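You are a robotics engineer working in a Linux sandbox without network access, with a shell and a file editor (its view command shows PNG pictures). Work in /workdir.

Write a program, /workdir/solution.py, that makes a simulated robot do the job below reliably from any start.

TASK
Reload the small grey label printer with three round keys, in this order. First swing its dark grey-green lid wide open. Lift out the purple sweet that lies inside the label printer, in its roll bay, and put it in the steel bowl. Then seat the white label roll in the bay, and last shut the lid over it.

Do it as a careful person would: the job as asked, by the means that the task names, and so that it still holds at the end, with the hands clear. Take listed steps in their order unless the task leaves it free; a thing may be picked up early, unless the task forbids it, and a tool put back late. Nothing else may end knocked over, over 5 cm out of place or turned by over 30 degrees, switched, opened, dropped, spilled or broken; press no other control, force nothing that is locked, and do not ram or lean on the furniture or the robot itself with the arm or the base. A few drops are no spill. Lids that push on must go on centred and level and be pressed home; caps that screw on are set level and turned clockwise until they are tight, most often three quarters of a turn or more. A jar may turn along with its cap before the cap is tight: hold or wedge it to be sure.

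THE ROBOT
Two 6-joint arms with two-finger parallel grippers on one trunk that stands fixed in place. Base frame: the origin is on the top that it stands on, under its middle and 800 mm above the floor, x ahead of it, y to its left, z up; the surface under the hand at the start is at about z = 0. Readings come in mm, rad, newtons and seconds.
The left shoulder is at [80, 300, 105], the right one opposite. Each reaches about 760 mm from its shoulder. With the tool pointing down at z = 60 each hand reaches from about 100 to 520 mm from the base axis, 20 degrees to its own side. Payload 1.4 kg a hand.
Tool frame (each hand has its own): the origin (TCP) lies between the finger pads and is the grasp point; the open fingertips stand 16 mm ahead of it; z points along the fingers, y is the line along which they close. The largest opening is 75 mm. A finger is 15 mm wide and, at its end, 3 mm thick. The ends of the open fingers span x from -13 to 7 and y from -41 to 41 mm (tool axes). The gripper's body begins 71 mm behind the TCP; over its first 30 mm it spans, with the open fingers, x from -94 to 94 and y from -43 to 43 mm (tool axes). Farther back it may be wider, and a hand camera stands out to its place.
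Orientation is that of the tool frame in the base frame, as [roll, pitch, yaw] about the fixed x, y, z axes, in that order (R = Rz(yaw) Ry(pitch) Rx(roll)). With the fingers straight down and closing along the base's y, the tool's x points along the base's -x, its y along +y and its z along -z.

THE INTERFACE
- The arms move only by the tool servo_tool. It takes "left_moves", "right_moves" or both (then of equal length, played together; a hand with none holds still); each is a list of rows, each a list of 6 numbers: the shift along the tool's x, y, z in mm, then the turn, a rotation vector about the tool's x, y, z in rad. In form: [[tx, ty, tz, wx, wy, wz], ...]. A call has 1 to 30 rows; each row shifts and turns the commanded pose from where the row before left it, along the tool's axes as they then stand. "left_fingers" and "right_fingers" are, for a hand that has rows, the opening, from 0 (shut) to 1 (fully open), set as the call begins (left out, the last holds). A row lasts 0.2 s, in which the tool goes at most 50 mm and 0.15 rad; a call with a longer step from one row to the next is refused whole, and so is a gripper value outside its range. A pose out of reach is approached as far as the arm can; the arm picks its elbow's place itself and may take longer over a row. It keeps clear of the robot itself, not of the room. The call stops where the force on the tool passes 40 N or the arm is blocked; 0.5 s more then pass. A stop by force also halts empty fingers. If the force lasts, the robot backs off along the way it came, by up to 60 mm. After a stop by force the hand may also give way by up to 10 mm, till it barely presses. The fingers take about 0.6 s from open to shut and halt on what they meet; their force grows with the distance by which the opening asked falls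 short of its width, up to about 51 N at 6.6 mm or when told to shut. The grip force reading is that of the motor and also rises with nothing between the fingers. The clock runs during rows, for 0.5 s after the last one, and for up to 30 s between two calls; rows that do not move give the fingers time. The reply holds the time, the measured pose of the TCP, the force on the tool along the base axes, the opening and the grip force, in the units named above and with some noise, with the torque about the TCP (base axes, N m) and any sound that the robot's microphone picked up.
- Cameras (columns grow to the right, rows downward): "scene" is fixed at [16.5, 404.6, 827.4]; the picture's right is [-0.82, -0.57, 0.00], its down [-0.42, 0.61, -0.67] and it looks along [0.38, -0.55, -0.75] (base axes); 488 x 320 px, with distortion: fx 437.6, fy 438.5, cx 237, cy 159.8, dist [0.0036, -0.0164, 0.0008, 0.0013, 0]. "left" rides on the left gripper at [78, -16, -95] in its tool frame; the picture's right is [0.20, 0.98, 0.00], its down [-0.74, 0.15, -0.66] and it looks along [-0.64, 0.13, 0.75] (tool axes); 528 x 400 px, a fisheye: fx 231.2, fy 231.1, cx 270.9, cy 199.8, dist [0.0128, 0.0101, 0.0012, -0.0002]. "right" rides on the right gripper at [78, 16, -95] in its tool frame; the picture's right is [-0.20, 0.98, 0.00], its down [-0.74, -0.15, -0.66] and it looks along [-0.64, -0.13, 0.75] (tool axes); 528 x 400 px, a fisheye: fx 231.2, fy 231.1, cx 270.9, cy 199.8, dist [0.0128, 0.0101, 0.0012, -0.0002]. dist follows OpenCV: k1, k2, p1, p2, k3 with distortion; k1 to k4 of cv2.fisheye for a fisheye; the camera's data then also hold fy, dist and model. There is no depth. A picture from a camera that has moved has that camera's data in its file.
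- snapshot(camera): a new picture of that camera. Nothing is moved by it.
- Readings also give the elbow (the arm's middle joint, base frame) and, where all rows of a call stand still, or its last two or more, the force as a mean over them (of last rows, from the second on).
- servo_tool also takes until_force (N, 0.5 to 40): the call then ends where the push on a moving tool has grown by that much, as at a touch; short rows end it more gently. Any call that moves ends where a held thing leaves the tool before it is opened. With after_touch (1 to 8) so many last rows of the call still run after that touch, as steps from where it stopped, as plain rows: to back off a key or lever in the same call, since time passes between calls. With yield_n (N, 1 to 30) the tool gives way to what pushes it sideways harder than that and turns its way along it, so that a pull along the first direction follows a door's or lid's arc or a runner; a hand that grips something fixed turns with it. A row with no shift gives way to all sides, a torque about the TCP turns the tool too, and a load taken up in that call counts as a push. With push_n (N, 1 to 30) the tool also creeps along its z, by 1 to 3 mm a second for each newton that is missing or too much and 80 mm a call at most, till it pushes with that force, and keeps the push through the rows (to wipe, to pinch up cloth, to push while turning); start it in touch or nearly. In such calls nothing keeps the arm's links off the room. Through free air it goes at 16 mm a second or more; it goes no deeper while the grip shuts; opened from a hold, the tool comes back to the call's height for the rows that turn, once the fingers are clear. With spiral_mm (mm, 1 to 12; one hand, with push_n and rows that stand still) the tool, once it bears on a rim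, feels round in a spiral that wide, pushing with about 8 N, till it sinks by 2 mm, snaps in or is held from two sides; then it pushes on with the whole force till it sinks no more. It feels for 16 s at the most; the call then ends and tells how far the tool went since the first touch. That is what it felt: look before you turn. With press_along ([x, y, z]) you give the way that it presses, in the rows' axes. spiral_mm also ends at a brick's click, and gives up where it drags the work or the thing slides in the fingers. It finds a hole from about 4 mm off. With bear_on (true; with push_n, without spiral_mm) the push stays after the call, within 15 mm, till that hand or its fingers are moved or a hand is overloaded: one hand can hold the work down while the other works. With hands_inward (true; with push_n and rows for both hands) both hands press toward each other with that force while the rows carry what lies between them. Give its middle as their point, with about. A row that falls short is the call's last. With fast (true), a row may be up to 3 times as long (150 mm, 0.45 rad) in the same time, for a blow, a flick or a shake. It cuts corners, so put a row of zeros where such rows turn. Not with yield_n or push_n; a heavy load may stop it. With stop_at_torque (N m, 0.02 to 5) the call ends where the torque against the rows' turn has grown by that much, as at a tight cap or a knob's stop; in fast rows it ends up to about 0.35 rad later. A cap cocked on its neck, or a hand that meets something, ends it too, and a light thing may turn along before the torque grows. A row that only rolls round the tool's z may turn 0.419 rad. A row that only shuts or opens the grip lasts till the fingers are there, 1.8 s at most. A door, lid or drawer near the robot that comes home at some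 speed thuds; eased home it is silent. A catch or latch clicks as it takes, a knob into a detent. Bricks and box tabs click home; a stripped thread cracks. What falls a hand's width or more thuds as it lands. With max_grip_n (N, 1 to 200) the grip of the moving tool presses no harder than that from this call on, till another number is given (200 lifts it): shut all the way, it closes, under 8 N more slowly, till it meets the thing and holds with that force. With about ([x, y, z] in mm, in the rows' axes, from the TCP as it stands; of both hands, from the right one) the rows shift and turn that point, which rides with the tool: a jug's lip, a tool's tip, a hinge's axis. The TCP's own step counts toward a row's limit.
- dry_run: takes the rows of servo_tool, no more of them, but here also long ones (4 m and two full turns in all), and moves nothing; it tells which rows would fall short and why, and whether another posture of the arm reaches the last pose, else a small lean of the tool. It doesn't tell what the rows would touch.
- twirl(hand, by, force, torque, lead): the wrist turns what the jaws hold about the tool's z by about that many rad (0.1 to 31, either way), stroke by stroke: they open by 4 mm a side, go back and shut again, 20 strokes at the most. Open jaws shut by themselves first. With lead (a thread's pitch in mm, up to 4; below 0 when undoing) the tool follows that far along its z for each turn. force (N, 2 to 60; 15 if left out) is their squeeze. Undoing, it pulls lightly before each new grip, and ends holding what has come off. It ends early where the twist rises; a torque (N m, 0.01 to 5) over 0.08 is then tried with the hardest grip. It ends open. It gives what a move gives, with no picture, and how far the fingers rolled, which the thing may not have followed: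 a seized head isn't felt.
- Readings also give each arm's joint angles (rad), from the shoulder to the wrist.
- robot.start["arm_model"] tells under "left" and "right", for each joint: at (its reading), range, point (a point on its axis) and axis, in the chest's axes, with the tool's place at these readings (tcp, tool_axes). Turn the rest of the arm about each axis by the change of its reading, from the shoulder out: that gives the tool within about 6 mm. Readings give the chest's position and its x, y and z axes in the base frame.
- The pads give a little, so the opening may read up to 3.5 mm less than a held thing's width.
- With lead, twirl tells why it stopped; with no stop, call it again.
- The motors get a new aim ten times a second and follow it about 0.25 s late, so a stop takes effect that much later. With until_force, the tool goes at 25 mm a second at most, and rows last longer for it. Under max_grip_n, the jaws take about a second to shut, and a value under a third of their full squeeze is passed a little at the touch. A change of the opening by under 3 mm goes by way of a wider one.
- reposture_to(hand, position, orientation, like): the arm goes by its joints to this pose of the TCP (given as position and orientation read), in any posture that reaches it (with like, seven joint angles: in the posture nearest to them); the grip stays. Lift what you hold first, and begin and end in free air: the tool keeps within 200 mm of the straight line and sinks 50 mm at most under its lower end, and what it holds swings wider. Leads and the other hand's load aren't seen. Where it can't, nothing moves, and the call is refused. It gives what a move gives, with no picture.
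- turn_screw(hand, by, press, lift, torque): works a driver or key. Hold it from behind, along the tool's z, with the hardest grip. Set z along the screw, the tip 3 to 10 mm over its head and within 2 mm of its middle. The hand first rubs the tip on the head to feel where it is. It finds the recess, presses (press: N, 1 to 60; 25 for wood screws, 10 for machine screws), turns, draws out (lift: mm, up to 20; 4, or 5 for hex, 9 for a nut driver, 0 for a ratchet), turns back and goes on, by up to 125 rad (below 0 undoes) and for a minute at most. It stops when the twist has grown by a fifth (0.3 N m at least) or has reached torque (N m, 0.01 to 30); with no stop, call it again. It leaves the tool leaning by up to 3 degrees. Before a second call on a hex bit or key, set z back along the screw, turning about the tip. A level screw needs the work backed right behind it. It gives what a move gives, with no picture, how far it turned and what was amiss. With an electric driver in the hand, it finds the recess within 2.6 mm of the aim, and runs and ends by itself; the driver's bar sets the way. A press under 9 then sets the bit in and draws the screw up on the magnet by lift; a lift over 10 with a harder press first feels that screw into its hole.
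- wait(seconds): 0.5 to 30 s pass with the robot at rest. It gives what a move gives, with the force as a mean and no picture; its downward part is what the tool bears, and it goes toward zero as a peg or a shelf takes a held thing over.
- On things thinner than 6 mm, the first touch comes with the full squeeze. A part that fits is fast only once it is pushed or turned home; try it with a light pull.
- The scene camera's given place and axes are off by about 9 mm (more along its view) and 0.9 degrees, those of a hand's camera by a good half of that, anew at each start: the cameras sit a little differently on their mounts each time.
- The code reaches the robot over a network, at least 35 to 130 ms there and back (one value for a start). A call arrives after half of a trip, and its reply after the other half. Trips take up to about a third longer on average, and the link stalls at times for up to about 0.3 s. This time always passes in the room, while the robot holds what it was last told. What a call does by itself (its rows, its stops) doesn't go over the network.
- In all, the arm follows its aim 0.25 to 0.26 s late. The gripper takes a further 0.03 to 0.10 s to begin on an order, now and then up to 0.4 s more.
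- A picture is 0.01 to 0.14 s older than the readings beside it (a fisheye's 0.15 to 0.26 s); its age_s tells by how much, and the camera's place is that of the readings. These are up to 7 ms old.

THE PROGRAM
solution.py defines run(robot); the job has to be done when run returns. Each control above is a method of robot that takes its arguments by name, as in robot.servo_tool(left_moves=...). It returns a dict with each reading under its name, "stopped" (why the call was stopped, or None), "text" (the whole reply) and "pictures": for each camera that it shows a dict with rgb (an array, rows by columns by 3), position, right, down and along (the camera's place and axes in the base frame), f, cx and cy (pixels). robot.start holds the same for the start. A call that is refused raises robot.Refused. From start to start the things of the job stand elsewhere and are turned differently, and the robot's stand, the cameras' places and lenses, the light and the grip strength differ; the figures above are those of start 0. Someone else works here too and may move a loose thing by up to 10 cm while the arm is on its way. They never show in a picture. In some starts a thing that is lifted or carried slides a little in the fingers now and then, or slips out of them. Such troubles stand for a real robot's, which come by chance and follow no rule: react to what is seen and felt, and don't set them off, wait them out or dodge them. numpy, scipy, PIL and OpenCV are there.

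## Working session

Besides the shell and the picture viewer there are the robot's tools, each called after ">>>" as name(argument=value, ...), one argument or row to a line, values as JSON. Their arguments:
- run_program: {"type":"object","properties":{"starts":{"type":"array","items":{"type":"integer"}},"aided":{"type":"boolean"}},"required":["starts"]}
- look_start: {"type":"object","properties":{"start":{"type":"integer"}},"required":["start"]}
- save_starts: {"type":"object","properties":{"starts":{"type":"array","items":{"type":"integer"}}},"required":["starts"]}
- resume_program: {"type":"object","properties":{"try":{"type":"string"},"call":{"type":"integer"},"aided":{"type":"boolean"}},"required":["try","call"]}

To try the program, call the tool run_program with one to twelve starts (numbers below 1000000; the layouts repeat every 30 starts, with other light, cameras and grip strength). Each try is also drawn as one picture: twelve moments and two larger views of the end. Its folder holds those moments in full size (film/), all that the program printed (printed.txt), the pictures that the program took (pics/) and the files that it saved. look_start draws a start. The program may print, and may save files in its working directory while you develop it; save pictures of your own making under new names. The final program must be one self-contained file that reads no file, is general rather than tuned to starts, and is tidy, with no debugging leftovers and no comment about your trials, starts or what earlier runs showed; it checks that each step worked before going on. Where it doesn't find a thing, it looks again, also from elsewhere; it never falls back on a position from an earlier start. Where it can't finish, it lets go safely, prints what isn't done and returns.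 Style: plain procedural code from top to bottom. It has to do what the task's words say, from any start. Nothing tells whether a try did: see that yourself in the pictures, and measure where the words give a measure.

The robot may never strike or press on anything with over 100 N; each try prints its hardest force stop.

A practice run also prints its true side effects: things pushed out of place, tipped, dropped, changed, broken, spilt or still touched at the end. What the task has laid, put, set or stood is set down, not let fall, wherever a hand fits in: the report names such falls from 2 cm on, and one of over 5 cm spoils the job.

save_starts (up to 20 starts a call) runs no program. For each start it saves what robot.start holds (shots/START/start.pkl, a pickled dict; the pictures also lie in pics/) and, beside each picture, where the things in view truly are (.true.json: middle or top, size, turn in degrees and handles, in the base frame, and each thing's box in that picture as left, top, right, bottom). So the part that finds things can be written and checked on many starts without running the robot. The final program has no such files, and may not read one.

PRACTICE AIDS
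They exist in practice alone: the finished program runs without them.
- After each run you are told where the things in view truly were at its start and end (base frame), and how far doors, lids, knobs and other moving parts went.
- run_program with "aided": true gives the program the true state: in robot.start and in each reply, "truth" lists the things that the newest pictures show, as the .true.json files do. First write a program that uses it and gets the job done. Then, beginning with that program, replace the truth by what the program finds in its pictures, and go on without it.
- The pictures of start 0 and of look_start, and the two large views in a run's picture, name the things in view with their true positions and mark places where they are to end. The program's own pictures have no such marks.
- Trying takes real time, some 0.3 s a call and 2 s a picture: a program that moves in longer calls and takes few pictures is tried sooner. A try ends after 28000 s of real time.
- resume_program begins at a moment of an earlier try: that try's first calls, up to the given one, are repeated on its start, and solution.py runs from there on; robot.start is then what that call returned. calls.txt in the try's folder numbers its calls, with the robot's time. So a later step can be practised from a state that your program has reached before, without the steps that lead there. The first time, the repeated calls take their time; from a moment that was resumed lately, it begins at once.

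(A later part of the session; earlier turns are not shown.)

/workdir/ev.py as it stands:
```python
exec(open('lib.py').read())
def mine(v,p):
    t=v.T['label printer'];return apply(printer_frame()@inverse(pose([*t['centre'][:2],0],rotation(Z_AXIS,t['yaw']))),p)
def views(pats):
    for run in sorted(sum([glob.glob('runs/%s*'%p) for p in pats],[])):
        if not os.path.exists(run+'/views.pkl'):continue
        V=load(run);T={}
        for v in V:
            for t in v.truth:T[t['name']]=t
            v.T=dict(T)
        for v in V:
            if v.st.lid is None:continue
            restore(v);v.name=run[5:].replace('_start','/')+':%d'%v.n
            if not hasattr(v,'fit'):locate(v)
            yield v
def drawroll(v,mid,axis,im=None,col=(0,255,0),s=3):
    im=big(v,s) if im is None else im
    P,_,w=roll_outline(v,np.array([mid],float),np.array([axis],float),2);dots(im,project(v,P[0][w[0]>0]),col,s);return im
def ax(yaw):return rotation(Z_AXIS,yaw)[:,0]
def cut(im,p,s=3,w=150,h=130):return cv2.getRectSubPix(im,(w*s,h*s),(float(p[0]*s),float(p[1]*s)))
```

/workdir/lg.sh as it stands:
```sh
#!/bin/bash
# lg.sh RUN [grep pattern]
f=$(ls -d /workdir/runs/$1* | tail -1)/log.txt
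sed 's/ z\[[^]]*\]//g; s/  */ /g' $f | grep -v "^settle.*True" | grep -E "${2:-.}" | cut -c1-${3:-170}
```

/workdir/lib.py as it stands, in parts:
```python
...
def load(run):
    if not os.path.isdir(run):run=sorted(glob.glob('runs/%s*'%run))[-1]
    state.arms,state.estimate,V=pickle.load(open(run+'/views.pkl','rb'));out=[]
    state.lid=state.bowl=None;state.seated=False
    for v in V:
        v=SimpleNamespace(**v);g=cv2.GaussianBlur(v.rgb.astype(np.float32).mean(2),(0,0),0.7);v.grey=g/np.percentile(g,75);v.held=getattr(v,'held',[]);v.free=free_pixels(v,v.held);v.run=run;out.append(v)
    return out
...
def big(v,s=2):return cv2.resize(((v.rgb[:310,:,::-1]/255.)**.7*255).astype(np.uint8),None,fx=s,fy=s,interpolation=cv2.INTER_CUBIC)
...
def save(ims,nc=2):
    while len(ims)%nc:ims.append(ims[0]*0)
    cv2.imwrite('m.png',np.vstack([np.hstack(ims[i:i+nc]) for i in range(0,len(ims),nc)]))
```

```bash
cd /workdir && python3 - <<'E'
import json,glob,cv2,numpy as np
ims=[]
for s in range(30):
    f=glob.glob(f'shots/{s}/**/*scene*.true.json',recursive=True)
    T=json.load(open(f[0]))
    if s==0:print(json.dumps(T)[:1500])
    T={t['name']:t for t in (T if isinstance(T,list) else T['things'])}
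    r=[t for n,t in T.items() if 'roll' in n]
    p=T.get('label printer')
    b=[t for n,t in T.items() if 'bowl' in n]
    print(s,p and p['centre'],r and (r[0]['centre'],r[0].get('yaw')),b and b[0].get('centre'))
E
ls shots/14 shots/14/pics; ls runs/012_start44 runs/012_start44/film
```

```text
{"time_s": 0.0, "things": [{"name": "lid of the label printer", "centre": [306.0, -22.0, 92.0], "handles": [[268.0, 10.0, 105.0]], "moves": "turns", "axis": [0.64, 0.77, 0.0], "pivot": [352.0, -60.0, 89.0], "now": -0.0, "shut_open": [0.0, 105.0], "box": [195, 187, 265, 245]}, {"name": "steel mixing bowl", "centre": [540.0, 159.0, 40.0], "size": [190.0, 187.0, 80.0], "yaw": 66.0, "tilt": 0, "foot_top_z": [0.0, 80.0], "box": [49, 191, 132, 247]}, {"name": "label roll", "centre": [245.0, -178.0, 21.0], "size": [60.0, 43.0, 43.0], "yaw": 84.0, "tilt": 0, "foot_top_z": [0.0, 43.0], "box": [274, 184, 304, 214]}, {"name": "purple tub lid", "centre": [370.0, 430.0, 64.0], "size": [116.0, 116.0, 10.0], "yaw": -90.0, "tilt": 0, "foot_top_z": [60.0, 69.0]}, {"name": "label printer cord", "centre": [363.0, -221.0, 9.0], "corners": [[494.0, -228.0, 28.0], [335.0, -85.0, 20.0], [295.0, -251.0, 3.0], [352.0, -297.0, 5.0]], "top_z": 28.0, "box": [213, 142, 288, 200]}, {"name": "label printer plug", "centre": [518.0, -248.0, 21.0], "size": [36.0, 40.0, 43.0], "yaw": -129.0, "tilt": 8, "foot_top_z": [-3.0, 45.0], "box": [202, 124, 219, 143]}, {"name": "tub with the purple lid", "centre": [370.0, 430.0, 33.0], "size": [108.0, 108.0, 65.0], "yaw": -90.0, "tilt": 0, "foot_top_z": [0.0, 65.0]}, {"name": "green tub lid", "centre": [230.0, 430.0, 64.0], "size": [116.0, 116.0, 10.0], "yaw": -90.0, "tilt": 0, "foot_top_z": [60.0, 69.0]}, {"name": "tub with the green lid", "centre": [230.0, 430.0, 33.0
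0 [267.0, 11.0, 44.0] ([245.0, -178.0, 21.0], 84.0) [540.0, 159.0, 40.0]
1 [267.0, -39.0, 44.0] ([294.0, -320.0, 21.0], -55.0) [528.0, 188.0, 40.0]
2 [267.0, 61.0, 44.0] ([260.0, -171.0, 22.0], 134.0) [437.0, 298.0, 40.0]
3 [267.0, 11.0, 44.0] ([215.0, -158.0, 21.0], -32.0) [549.0, 216.0, 40.0]
4 [267.0, 11.0, 44.0] ([82.0, -97.0, 21.0], 11.0) [558.0, 122.0, 40.0]
5 [267.0, 61.0, 44.0] ([168.0, -174.0, 21.0], -92.0) [545.0, 246.0, 40.0]
6 [267.0, 61.0, 44.0] ([227.0, -110.0, 21.0], 142.0) [583.0, 284.0, 40.0]
7 [267.0, 61.0, 44.0] ([215.0, -103.0, 21.0], -23.0) [542.0, 182.0, 40.0]
8 [267.0, 11.0, 44.0] ([55.0, -110.0, 21.0], -21.0) [524.0, 124.0, 40.0]
9 [267.0, 11.0, 44.0] ([256.0, -292.0, 21.0], -42.0) [558.0, 229.0, 40.0]
10 [267.0, 11.0, 44.0] ([241.0, -216.0, 21.0], -126.0) [546.0, 269.0, 40.0]
11 [267.0, 11.0, 44.0] ([136.0, -190.0, 21.0], -64.0) [578.0, 203.0, 40.0]
12 [267.0, 61.0, 44.0] ([185.0, -202.0, 21.0], -3.0) [509.0, 197.0, 40.0]
13 [267.0, 11.0, 44.0] ([137.0, -159.0, 21.0], -39.0) [567.0, 232.0, 40.0]
14 [267.0, 11.0, 44.0] ([311.0, -209.0, 21.0], -54.0) [427.0, 256.0, 40.0]
15 [267.0, 11.0, 44.0] ([296.0, -187.0, 21.0], 49.0) [562.0, 164.0, 40.0]
16 [267.0, -89.0, 44.0] ([215.0, -354.0, 21.0], 28.0) [529.0, 100.0, 40.0]
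17 [267.0, 61.0, 44.0] ([285.0, -224.0, 21.0], 4.0) [531.0, 270.0, 40.0]
18 [267.0, 61.0, 44.0] ([317.0, -184.0, 21.0], 40.0) [526.0, 263.0, 40.0]
19 [267.0, -89.0, 44.0] ([218.0, -353.0, 21.0], 46.0) [561.0, 90.0, 40.0]
20 [267.0, 11.0, 44.0] ([229.0, -319.0, 21.0], 102.0) [440.0, 200.0, 40.0]
21 [267.0, 61.0, 44.0] ([204.0, -236.0, 21.0], 79.0) [560.0, 237.0, 40.0]
22 [267.0, 11.0, 44.0] ([65.0, -133.0, 21.0], -89.0) [546.0, 231.0, 40.0]
23 [267.0, -39.0, 44.0] ([276.0, -299.0, 21.0], 142.0) [561.0, 174.0, 40.0]
24 [267.0, 11.0, 44.0] ([212.0, -194.0, 21.0], -105.0) [516.0, 119.0, 40.0]
25 [267.0, 11.0, 44.0] ([232.0, -158.0, 21.0], -38.0) [440.0, 200.0, 40.0]
26 [267.0, 11.0, 44.0] ([228.0, -313.0, 21.0], 104.0) [583.0, 226.0, 40.0]
27 [267.0, 11.0, 44.0] ([180.0, -221.0, 21.0], -50.0) [535.0, 94.0, 40.0]
28 [267.0, 11.0, 44.0] ([273.0, -183.0, 21.0], -25.0) [544.0, 168.0, 40.0]
29 [267.0, 61.0, 44.0] ([309.0, -120.0, 21.0], 164.0) [440.0, 250.0, 40.0]
shots/14:
pics
start.pkl

shots/14/pics:
000_left.json
000_left.png
000_left.true.json
000_right.json
000_right.png
000_right.true.json
000_scene.json
000_scene.png
000_scene.true.json
runs/012_start44:
calls.txt
film
film.png
log.txt
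pics
printed.txt
solution.py
views.pkl

runs/012_start44/film:
00_0s.png
01_14s.png
02_33s.png
03_46s.png
04_56s.png
05_81s.png
06_95s.png
07_115s.png
08_129s.png
09_147s.png
10_177s.png
11_194s.png
```

```bash
cd /workdir && cat > t.py <<'E'
exec(open('ev.py').read())
ims=[]
for v in views(['012_start44','012_start59']):
    if 'pick_up' in v.by and 'seat_roll' in v.by:
        print(v.name,v.by[-3:]);ims.append(big(v,1.5))
save(ims[:4],2)
ims=[]
for s in (14,15,18,29):
    im=cv2.imread(f'shots/{s}/pics/000_scene.png');ims.append(cv2.resize(im[110:240,180:350],None,fx=4,fy=4,interpolation=cv2.INTER_CUBIC))
cv2.imwrite('m1.png',np.vstack([np.hstack(ims[:2]),np.hstack(ims[2:])]))
E
python3 t.py; ./lg.sh 012_start38 "" 150 | sed -n '/find_roll/,$p' | head -70
```

```text
012/44:15 ['run', 'seat_roll', 'pick_up']
012/59:16 ['run', 'seat_roll', 'pick_up']
find_roll -> None 
travel right P[ 104.8 -132.4 155. ] -> True t116.1 e[-0.5 -0.4 0.1 -0.2 0. -0.2] F[-0. -1. -0.] w29.7/0 
 view 15 right ['seat_roll', 'locate_roll', 'search'] t 116.1 lid true 103.2
find_roll -> middle=[ 54. -111.6 21. ] yaw=-21.0 
set_fingers right 62 -> True t117.3 e[-0.5 -0.5 0.1 -0.2 0. -0.2] F[-1. 1. -1.] w61.8/0 
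travel right P[ 64.9 -101.7 96.1] [2 P[ 55.1 -117.8 24.4]] 40 -> False t117.3 e[-0.5 -0.5 0.1 -0.2 0. -0.2] F[-1. 1. -1.] w61.8/0 
travel right P[ 71.1 -104.2 95.2] [2 P[ 55.6 -118. 24.3]] 40 -> False t117.3 e[-0.5 -0.5 0.1 -0.2 0. -0.2] F[-1. 1. -1.] w61.8/0 
travel right P[ 58.7 -99.2 96.3] [2 P[ 54.6 -117.6 24.4]] 40 -> False t117.3 e[-0.5 -0.5 0.1 -0.2 0. -0.2] F[-1. 1. -1.] w61.8/0 
travel right P[ 75.6 -92.4 91.8] [2 P[ 55.9 -117. 24. ]] 40 -> False t117.3 e[-0.5 -0.5 0.1 -0.2 0. -0.2] F[-1. 1. -1.] w61.8/0 
travel right P[ 69.5 -89.7 92.6] [2 P[ 55.5 -116.8 24.1]] 40 -> False t117.3 e[-0.5 -0.5 0.1 -0.2 0. -0.2] F[-1. 1. -1.] w61.8/0 
travel right P[ 77. -106.8 93.8] [2 P[ 56.1 -118.2 24.2]] 40 -> False t117.3 e[-0.5 -0.5 0.1 -0.2 0. -0.2] F[-1. 1. -1.] w61.8/0 
travel right P[ 60.2 -114. 97.2] [2 P[ 54.7 -118.8 24.5]] 40 -> False t117.3 e[-0.5 -0.5 0.1 -0.2 0. -0.2] F[-1. 1. -1.] w61.8/0 
travel right P[ 66.4 -116.4 96.3] [2 P[ 55.2 -119. 24.4]] 40 -> True t123.1 e[ 0.2 -1.1 1.4 0.1 -0.1 -0.2] F[1. 0. 1.] w61.8/0 
go_to_best -> [2 P[ 55. -112.1 27.4]] (1.8s)
 view 16 right ['run', 'seat_roll', 'pick_up'] t 123.1 lid true 103.2
find_roll -> middle=[ 54. -111.6 21. ] yaw=-21.0 
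slide right [2 P[ 59.6 -113.8 55. ]] -> True t124.5 e[ 0. -1.1 1.3 -0.1 -0.2 0.3] F[2. 0. 2.] w61.8/0 
slide right [1 P[ 59.6 -113.8 55. ]] -> True t125.3 e[ 0.1 0. -0.5 -0.1 -0.2 0.3] F[0. 0. 2.] w61.8/0 
slide right [1 P[ 55. -112.1 27.4]] 8 -> False t126.6 e[0. 0. 0. 0. 0. 0.] F[ 1. -0. 1.] w61.8/0 ["right hand out of reach, approached as far as the a
set_fingers right 62 -> True t127.6 e[-0.1 -0.1 -0.1 0. 0. 0. ] F[0. 0. 1.] w61.8/0 
slide right [1 P[ 66.4 -116.4 96.3]] -> True t129.1 e[ 0.6 0.3 -0.3 -0. -0.1 -0.3] F[-1. -0. -2.] w61.8/0 
pick_up -> None (1.8s)
set_fingers right 75 -> True t130.3 e[ 0.7 0.1 0.4 0.3 0.1 -0.4] F[-1. 1. 1.] w74.9/0 
travel right P[ 55.6 -162.9 141. ] -> True t134.0 e[-0.8 1.7 -0.2 0.4 0.3 -0. ] F[-1. 1. 1.] w74.9/0 
 view 17 right ['seat_roll', 'locate_roll', 'search'] t 134.0 lid true 103.2
find_roll -> middle=[ 54. -111.6 21. ] yaw=-21.0 
set_fingers right 62 -> True t135.2 e[-1.5 1.5 -0. 0.5 0.4 -0.3] F[0. 1. 1.] w62.0/0 
travel right P[ 64.9 -101.7 96.1] [2 P[ 55.1 -117.8 24.4]] 40 -> False t135.2 e[-1.5 1.5 -0. 0.5 0.4 -0.3] F[0. 1. 1.] w62.0/0 
travel right P[ 71.1 -104.2 95.2] [2 P[ 55.6 -118. 24.3]] 40 -> False t135.2 e[-1.5 1.5 -0. 0.5 0.4 -0.3] F[0. 1. 1.] w62.0/0 
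travel right P[ 58.7 -99.2 96.3] [2 P[ 54.6 -117.6 24.4]] 40 -> False t135.2 e[-1.5 1.5 -0. 0.5 0.4 -0.3] F[0. 1. 1.] w62.0/0 
travel right P[ 75.6 -92.4 91.8] [2 P[ 55.9 -117. 24. ]] 40 -> False t135.2 e[-1.5 1.5 -0. 0.5 0.4 -0.3] F[0. 1. 1.] w62.0/0 
travel right P[ 69.5 -89.7 92.6] [2 P[ 55.5 -116.8 24.1]] 40 -> False t135.2 e[-1.5 1.5 -0. 0.5 0.4 -0.3] F[0. 1. 1.] w62.0/0 
travel right P[ 77. -106.8 93.8] [2 P[ 56.1 -118.2 24.2]] 40 -> False t135.2 e[-1.5 1.5 -0. 0.5 0.4 -0.3] F[0. 1. 1.] w62.0/0 
travel right P[ 60.2 -114. 97.2] [2 P[ 54.7 -118.8 24.5]] 40 -> False t135.2 e[-1.5 1.5 -0. 0.5 0.4 -0.3] F[0. 1. 1.] w62.0/0 
travel right P[ 66.4 -116.4 96.3] [2 P[ 55.2 -119. 24.4]] 40 -> False t135.2 e[-1.5 1.5 -0. 0.5 0.4 -0.3] F[0. 1. 1.] w62.0/0 
travel right P[ 81.5 -95.1 90.4] [2 P[ 56.4 -117.2 23.9]] 40 -> False t135.2 e[-1.5 1.5 -0. 0.5 0.4 -0.3] F[0. 1. 1.] w62.0/0 
travel right P[ 72.4 -118.7 94.9] [2 P[ 55.7 -119.2 24.3]] 40 -> True t141.5 e[-0.5 0. -0.4 0.2 -0. -0.8] F[-0. -0. -1.] w62.0/0 
go_to_best -> [2 P[ 55.5 -112.2 27.3]] (1.8s)
 view 18 right ['run', 'seat_roll', 'pick_up'] t 141.5 lid true 103.2
find_roll -> middle=[ 54. -111.6 21. ] yaw=-21.0 
slide right [2 P[ 62.3 -114.8 54.3]] -> True t142.9 e[-0.9 1.5 1.3 0.2 -0. -0.3] F[2. 0. 2.] w62.0/0 
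slide right [1 P[ 62.3 -114.8 54.3]] -> True t143.7 e[ 0.1 -0.8 -1.2 -0.1 0.1 -0.5] F[-2. -1. -0.] w62.0/0 
slide right [1 P[ 62.3 -114.8 54.3]] -> True t144.7 e[ 0.3 0.3 -0.9 -0.1 0.1 -0.1] F[-1. -3. -2.] w62.0/0 
slide right [1 P[ 55.5 -112.2 27.3]] 8 -> True t146.0 e[-0.1 -0.1 0.2 -0.2 0.1 0.3] F[ 1. -0. 2.] w62.0/0 
set_fingers right 0 25 -> True t148.8 e[ 0.2 0.3 -0.3 -0.2 0.1 0.1] F[0. 1. 0.] w42.6/22 
slide right [2 P[ 70. -117.8 100.2]] 10 -> False t151.8 e[0. 0. 0. 0. 0. 0.] F[ 1. 0. -0.] w16.9/0 ['stopped in row 8 (right hand): the held thing lef
set_fingers right 62 -> True t153.2 e[0. 0. 0. 0. 0. 0.] F[ 1. 1. -0.] w61.6/0 
slide right [1 P[ 72.4 -118.7 94.9]] -> True t153.9 e[ 0. -1.4 -1. -0.2 0. -0.2] F[-0. 1. 1.] w61.6/0 
pick_up -> None (1.9s)
set_fingers right 75 -> True t155.1 e[ 0.4 -1.2 -1.2 -0.3 0. -0.2] F[-0. -2. -1.] w74.7/0 
travel right P[ 55.6 -162.9 141. ] -> True t159.2 e[ 0. 1. -0.5 -0.1 0.1 0.2] F[ 2. 1. -1.] w74.7/0 
 view 19 right ['seat_roll', 'locate_roll', 'search'] t 159.2 lid true 103.2
find_roll -> middle=[ 71. -116.7 22. ] yaw=-23.0 
set_fingers right 62 -> True t160.4 e[-0.3 0.9 -0.3 -0. 0.2 -0.1] F[1. 2. 1.] w61.5/0 
travel right P[ 82.3 -107.1 97.1] [2 P[ 71.5 -122.8 25.4]] 40 -> False t160.4 e[-0.3 0.9 -0.3 -0. 0.2 -0.1] F[1. 2. 1.] w61.5/0 
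travel right P[ 88.3 -109.8 96.2] [2 P[ 72. -123.1 25.3]] 40 -> False t160.4 e[-0.3 0.9 -0.3 -0. 0.2 -0.1] F[1. 2. 1.] w61.5/0 
travel right P[ 87.3 -95.3 93.6] [2 P[ 71.9 -121.8 25.1]] 40 -> False t160.4 e[-0.3 0.9 -0.3 -0. 0.2 -0.1] F[1. 2. 1.] w61.5/0 
travel right P[ 94.2 -112.6 94.8] [2 P[ 72.4 -123.3 25.2]] 40 -> False t160.4 e[-0.3 0.9 -0.3 -0. 0.2 -0.1] F[1. 2. 1.] w61.5/0 
travel right P[ 93.3 -98.1 92.8] [2 P[ 72.4 -122.1 25. ]] 40 -> False t160.4 e[-0.3 0.9 -0.3 -0. 0.2 -0.1] F[1. 2. 1.] w61.5/0 
travel right P[ 77.1 -119.3 98.2] [2 P[ 71. -123.9 25.5]] 40 -> False t160.4 e[-0.3 0.9 -0.3 -0. 0.2 -0.1] F[1. 2. 1.] w61.5/0 
travel right P[ 76.1 -104.4 97.3] [2 P[ 71. -122.6 25.4]] 40 -> False t160.4 e[-0.3 0.9 -0.3 -0. 0.2 -0.1] F[1. 2. 1.] w61.5/0 
travel right P[ 71. -116.7 98.5] [2 P[ 70.5 -123.6 25.5]] 40 -> False t160.4 e[-0.3 0.9 -0.3 -0. 0.2 -0.1] F[1. 2. 1.] w61.5/0 
travel right P[ 99.1 -101.1 91.4] [2 P[ 72.8 -122.3 24.9]] 40 -> False t160.4 e[-0.3 0.9 -0.3 -0. 0.2 -0.1] F[1. 2. 1.] w61.5/0 
travel right P[ 63.8 -99.4 96.2] [2 P[ 70. -122.2 25.3]] 40 -> False t160.4 e[-0.3 0.9 -0.3 -0. 0.2 -0.1] F[1. 2. 1.] w61.5/0 
travel right P[ 83.2 -121.9 97.3] [2 P[ 71.5 -124.1 25.4]] 40 -> True t166.8 e[ 0.9 -0.7 -0. -0.3 -0.2 -0.6] F[-1. -1. -0.] w61.5/0 
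go_to_best -> [2 P[ 72. -117.1 28.4]] (2.1s)
 view 20 right ['run', 'seat_roll', 'pick_up'] t 166.8 lid true 103.2
find_roll -> middle=[ 71. -116.7 22. ] yaw=-23.0 
slide right [2 P[ 76.5 -119. 56. ]] -> True t168.2 e[ 1.3 -0. -0.5 -0.1 -0.2 -0.3] F[0. 1. 1.] w61.5/0 
slide right [1 P[ 76.5 -119. 56. ]] -> True t169.0 e[ 0.8 0. -0.4 -0.2 -0.1 -0.1] F[ 0. -2. -0.] w61.5/0 
```

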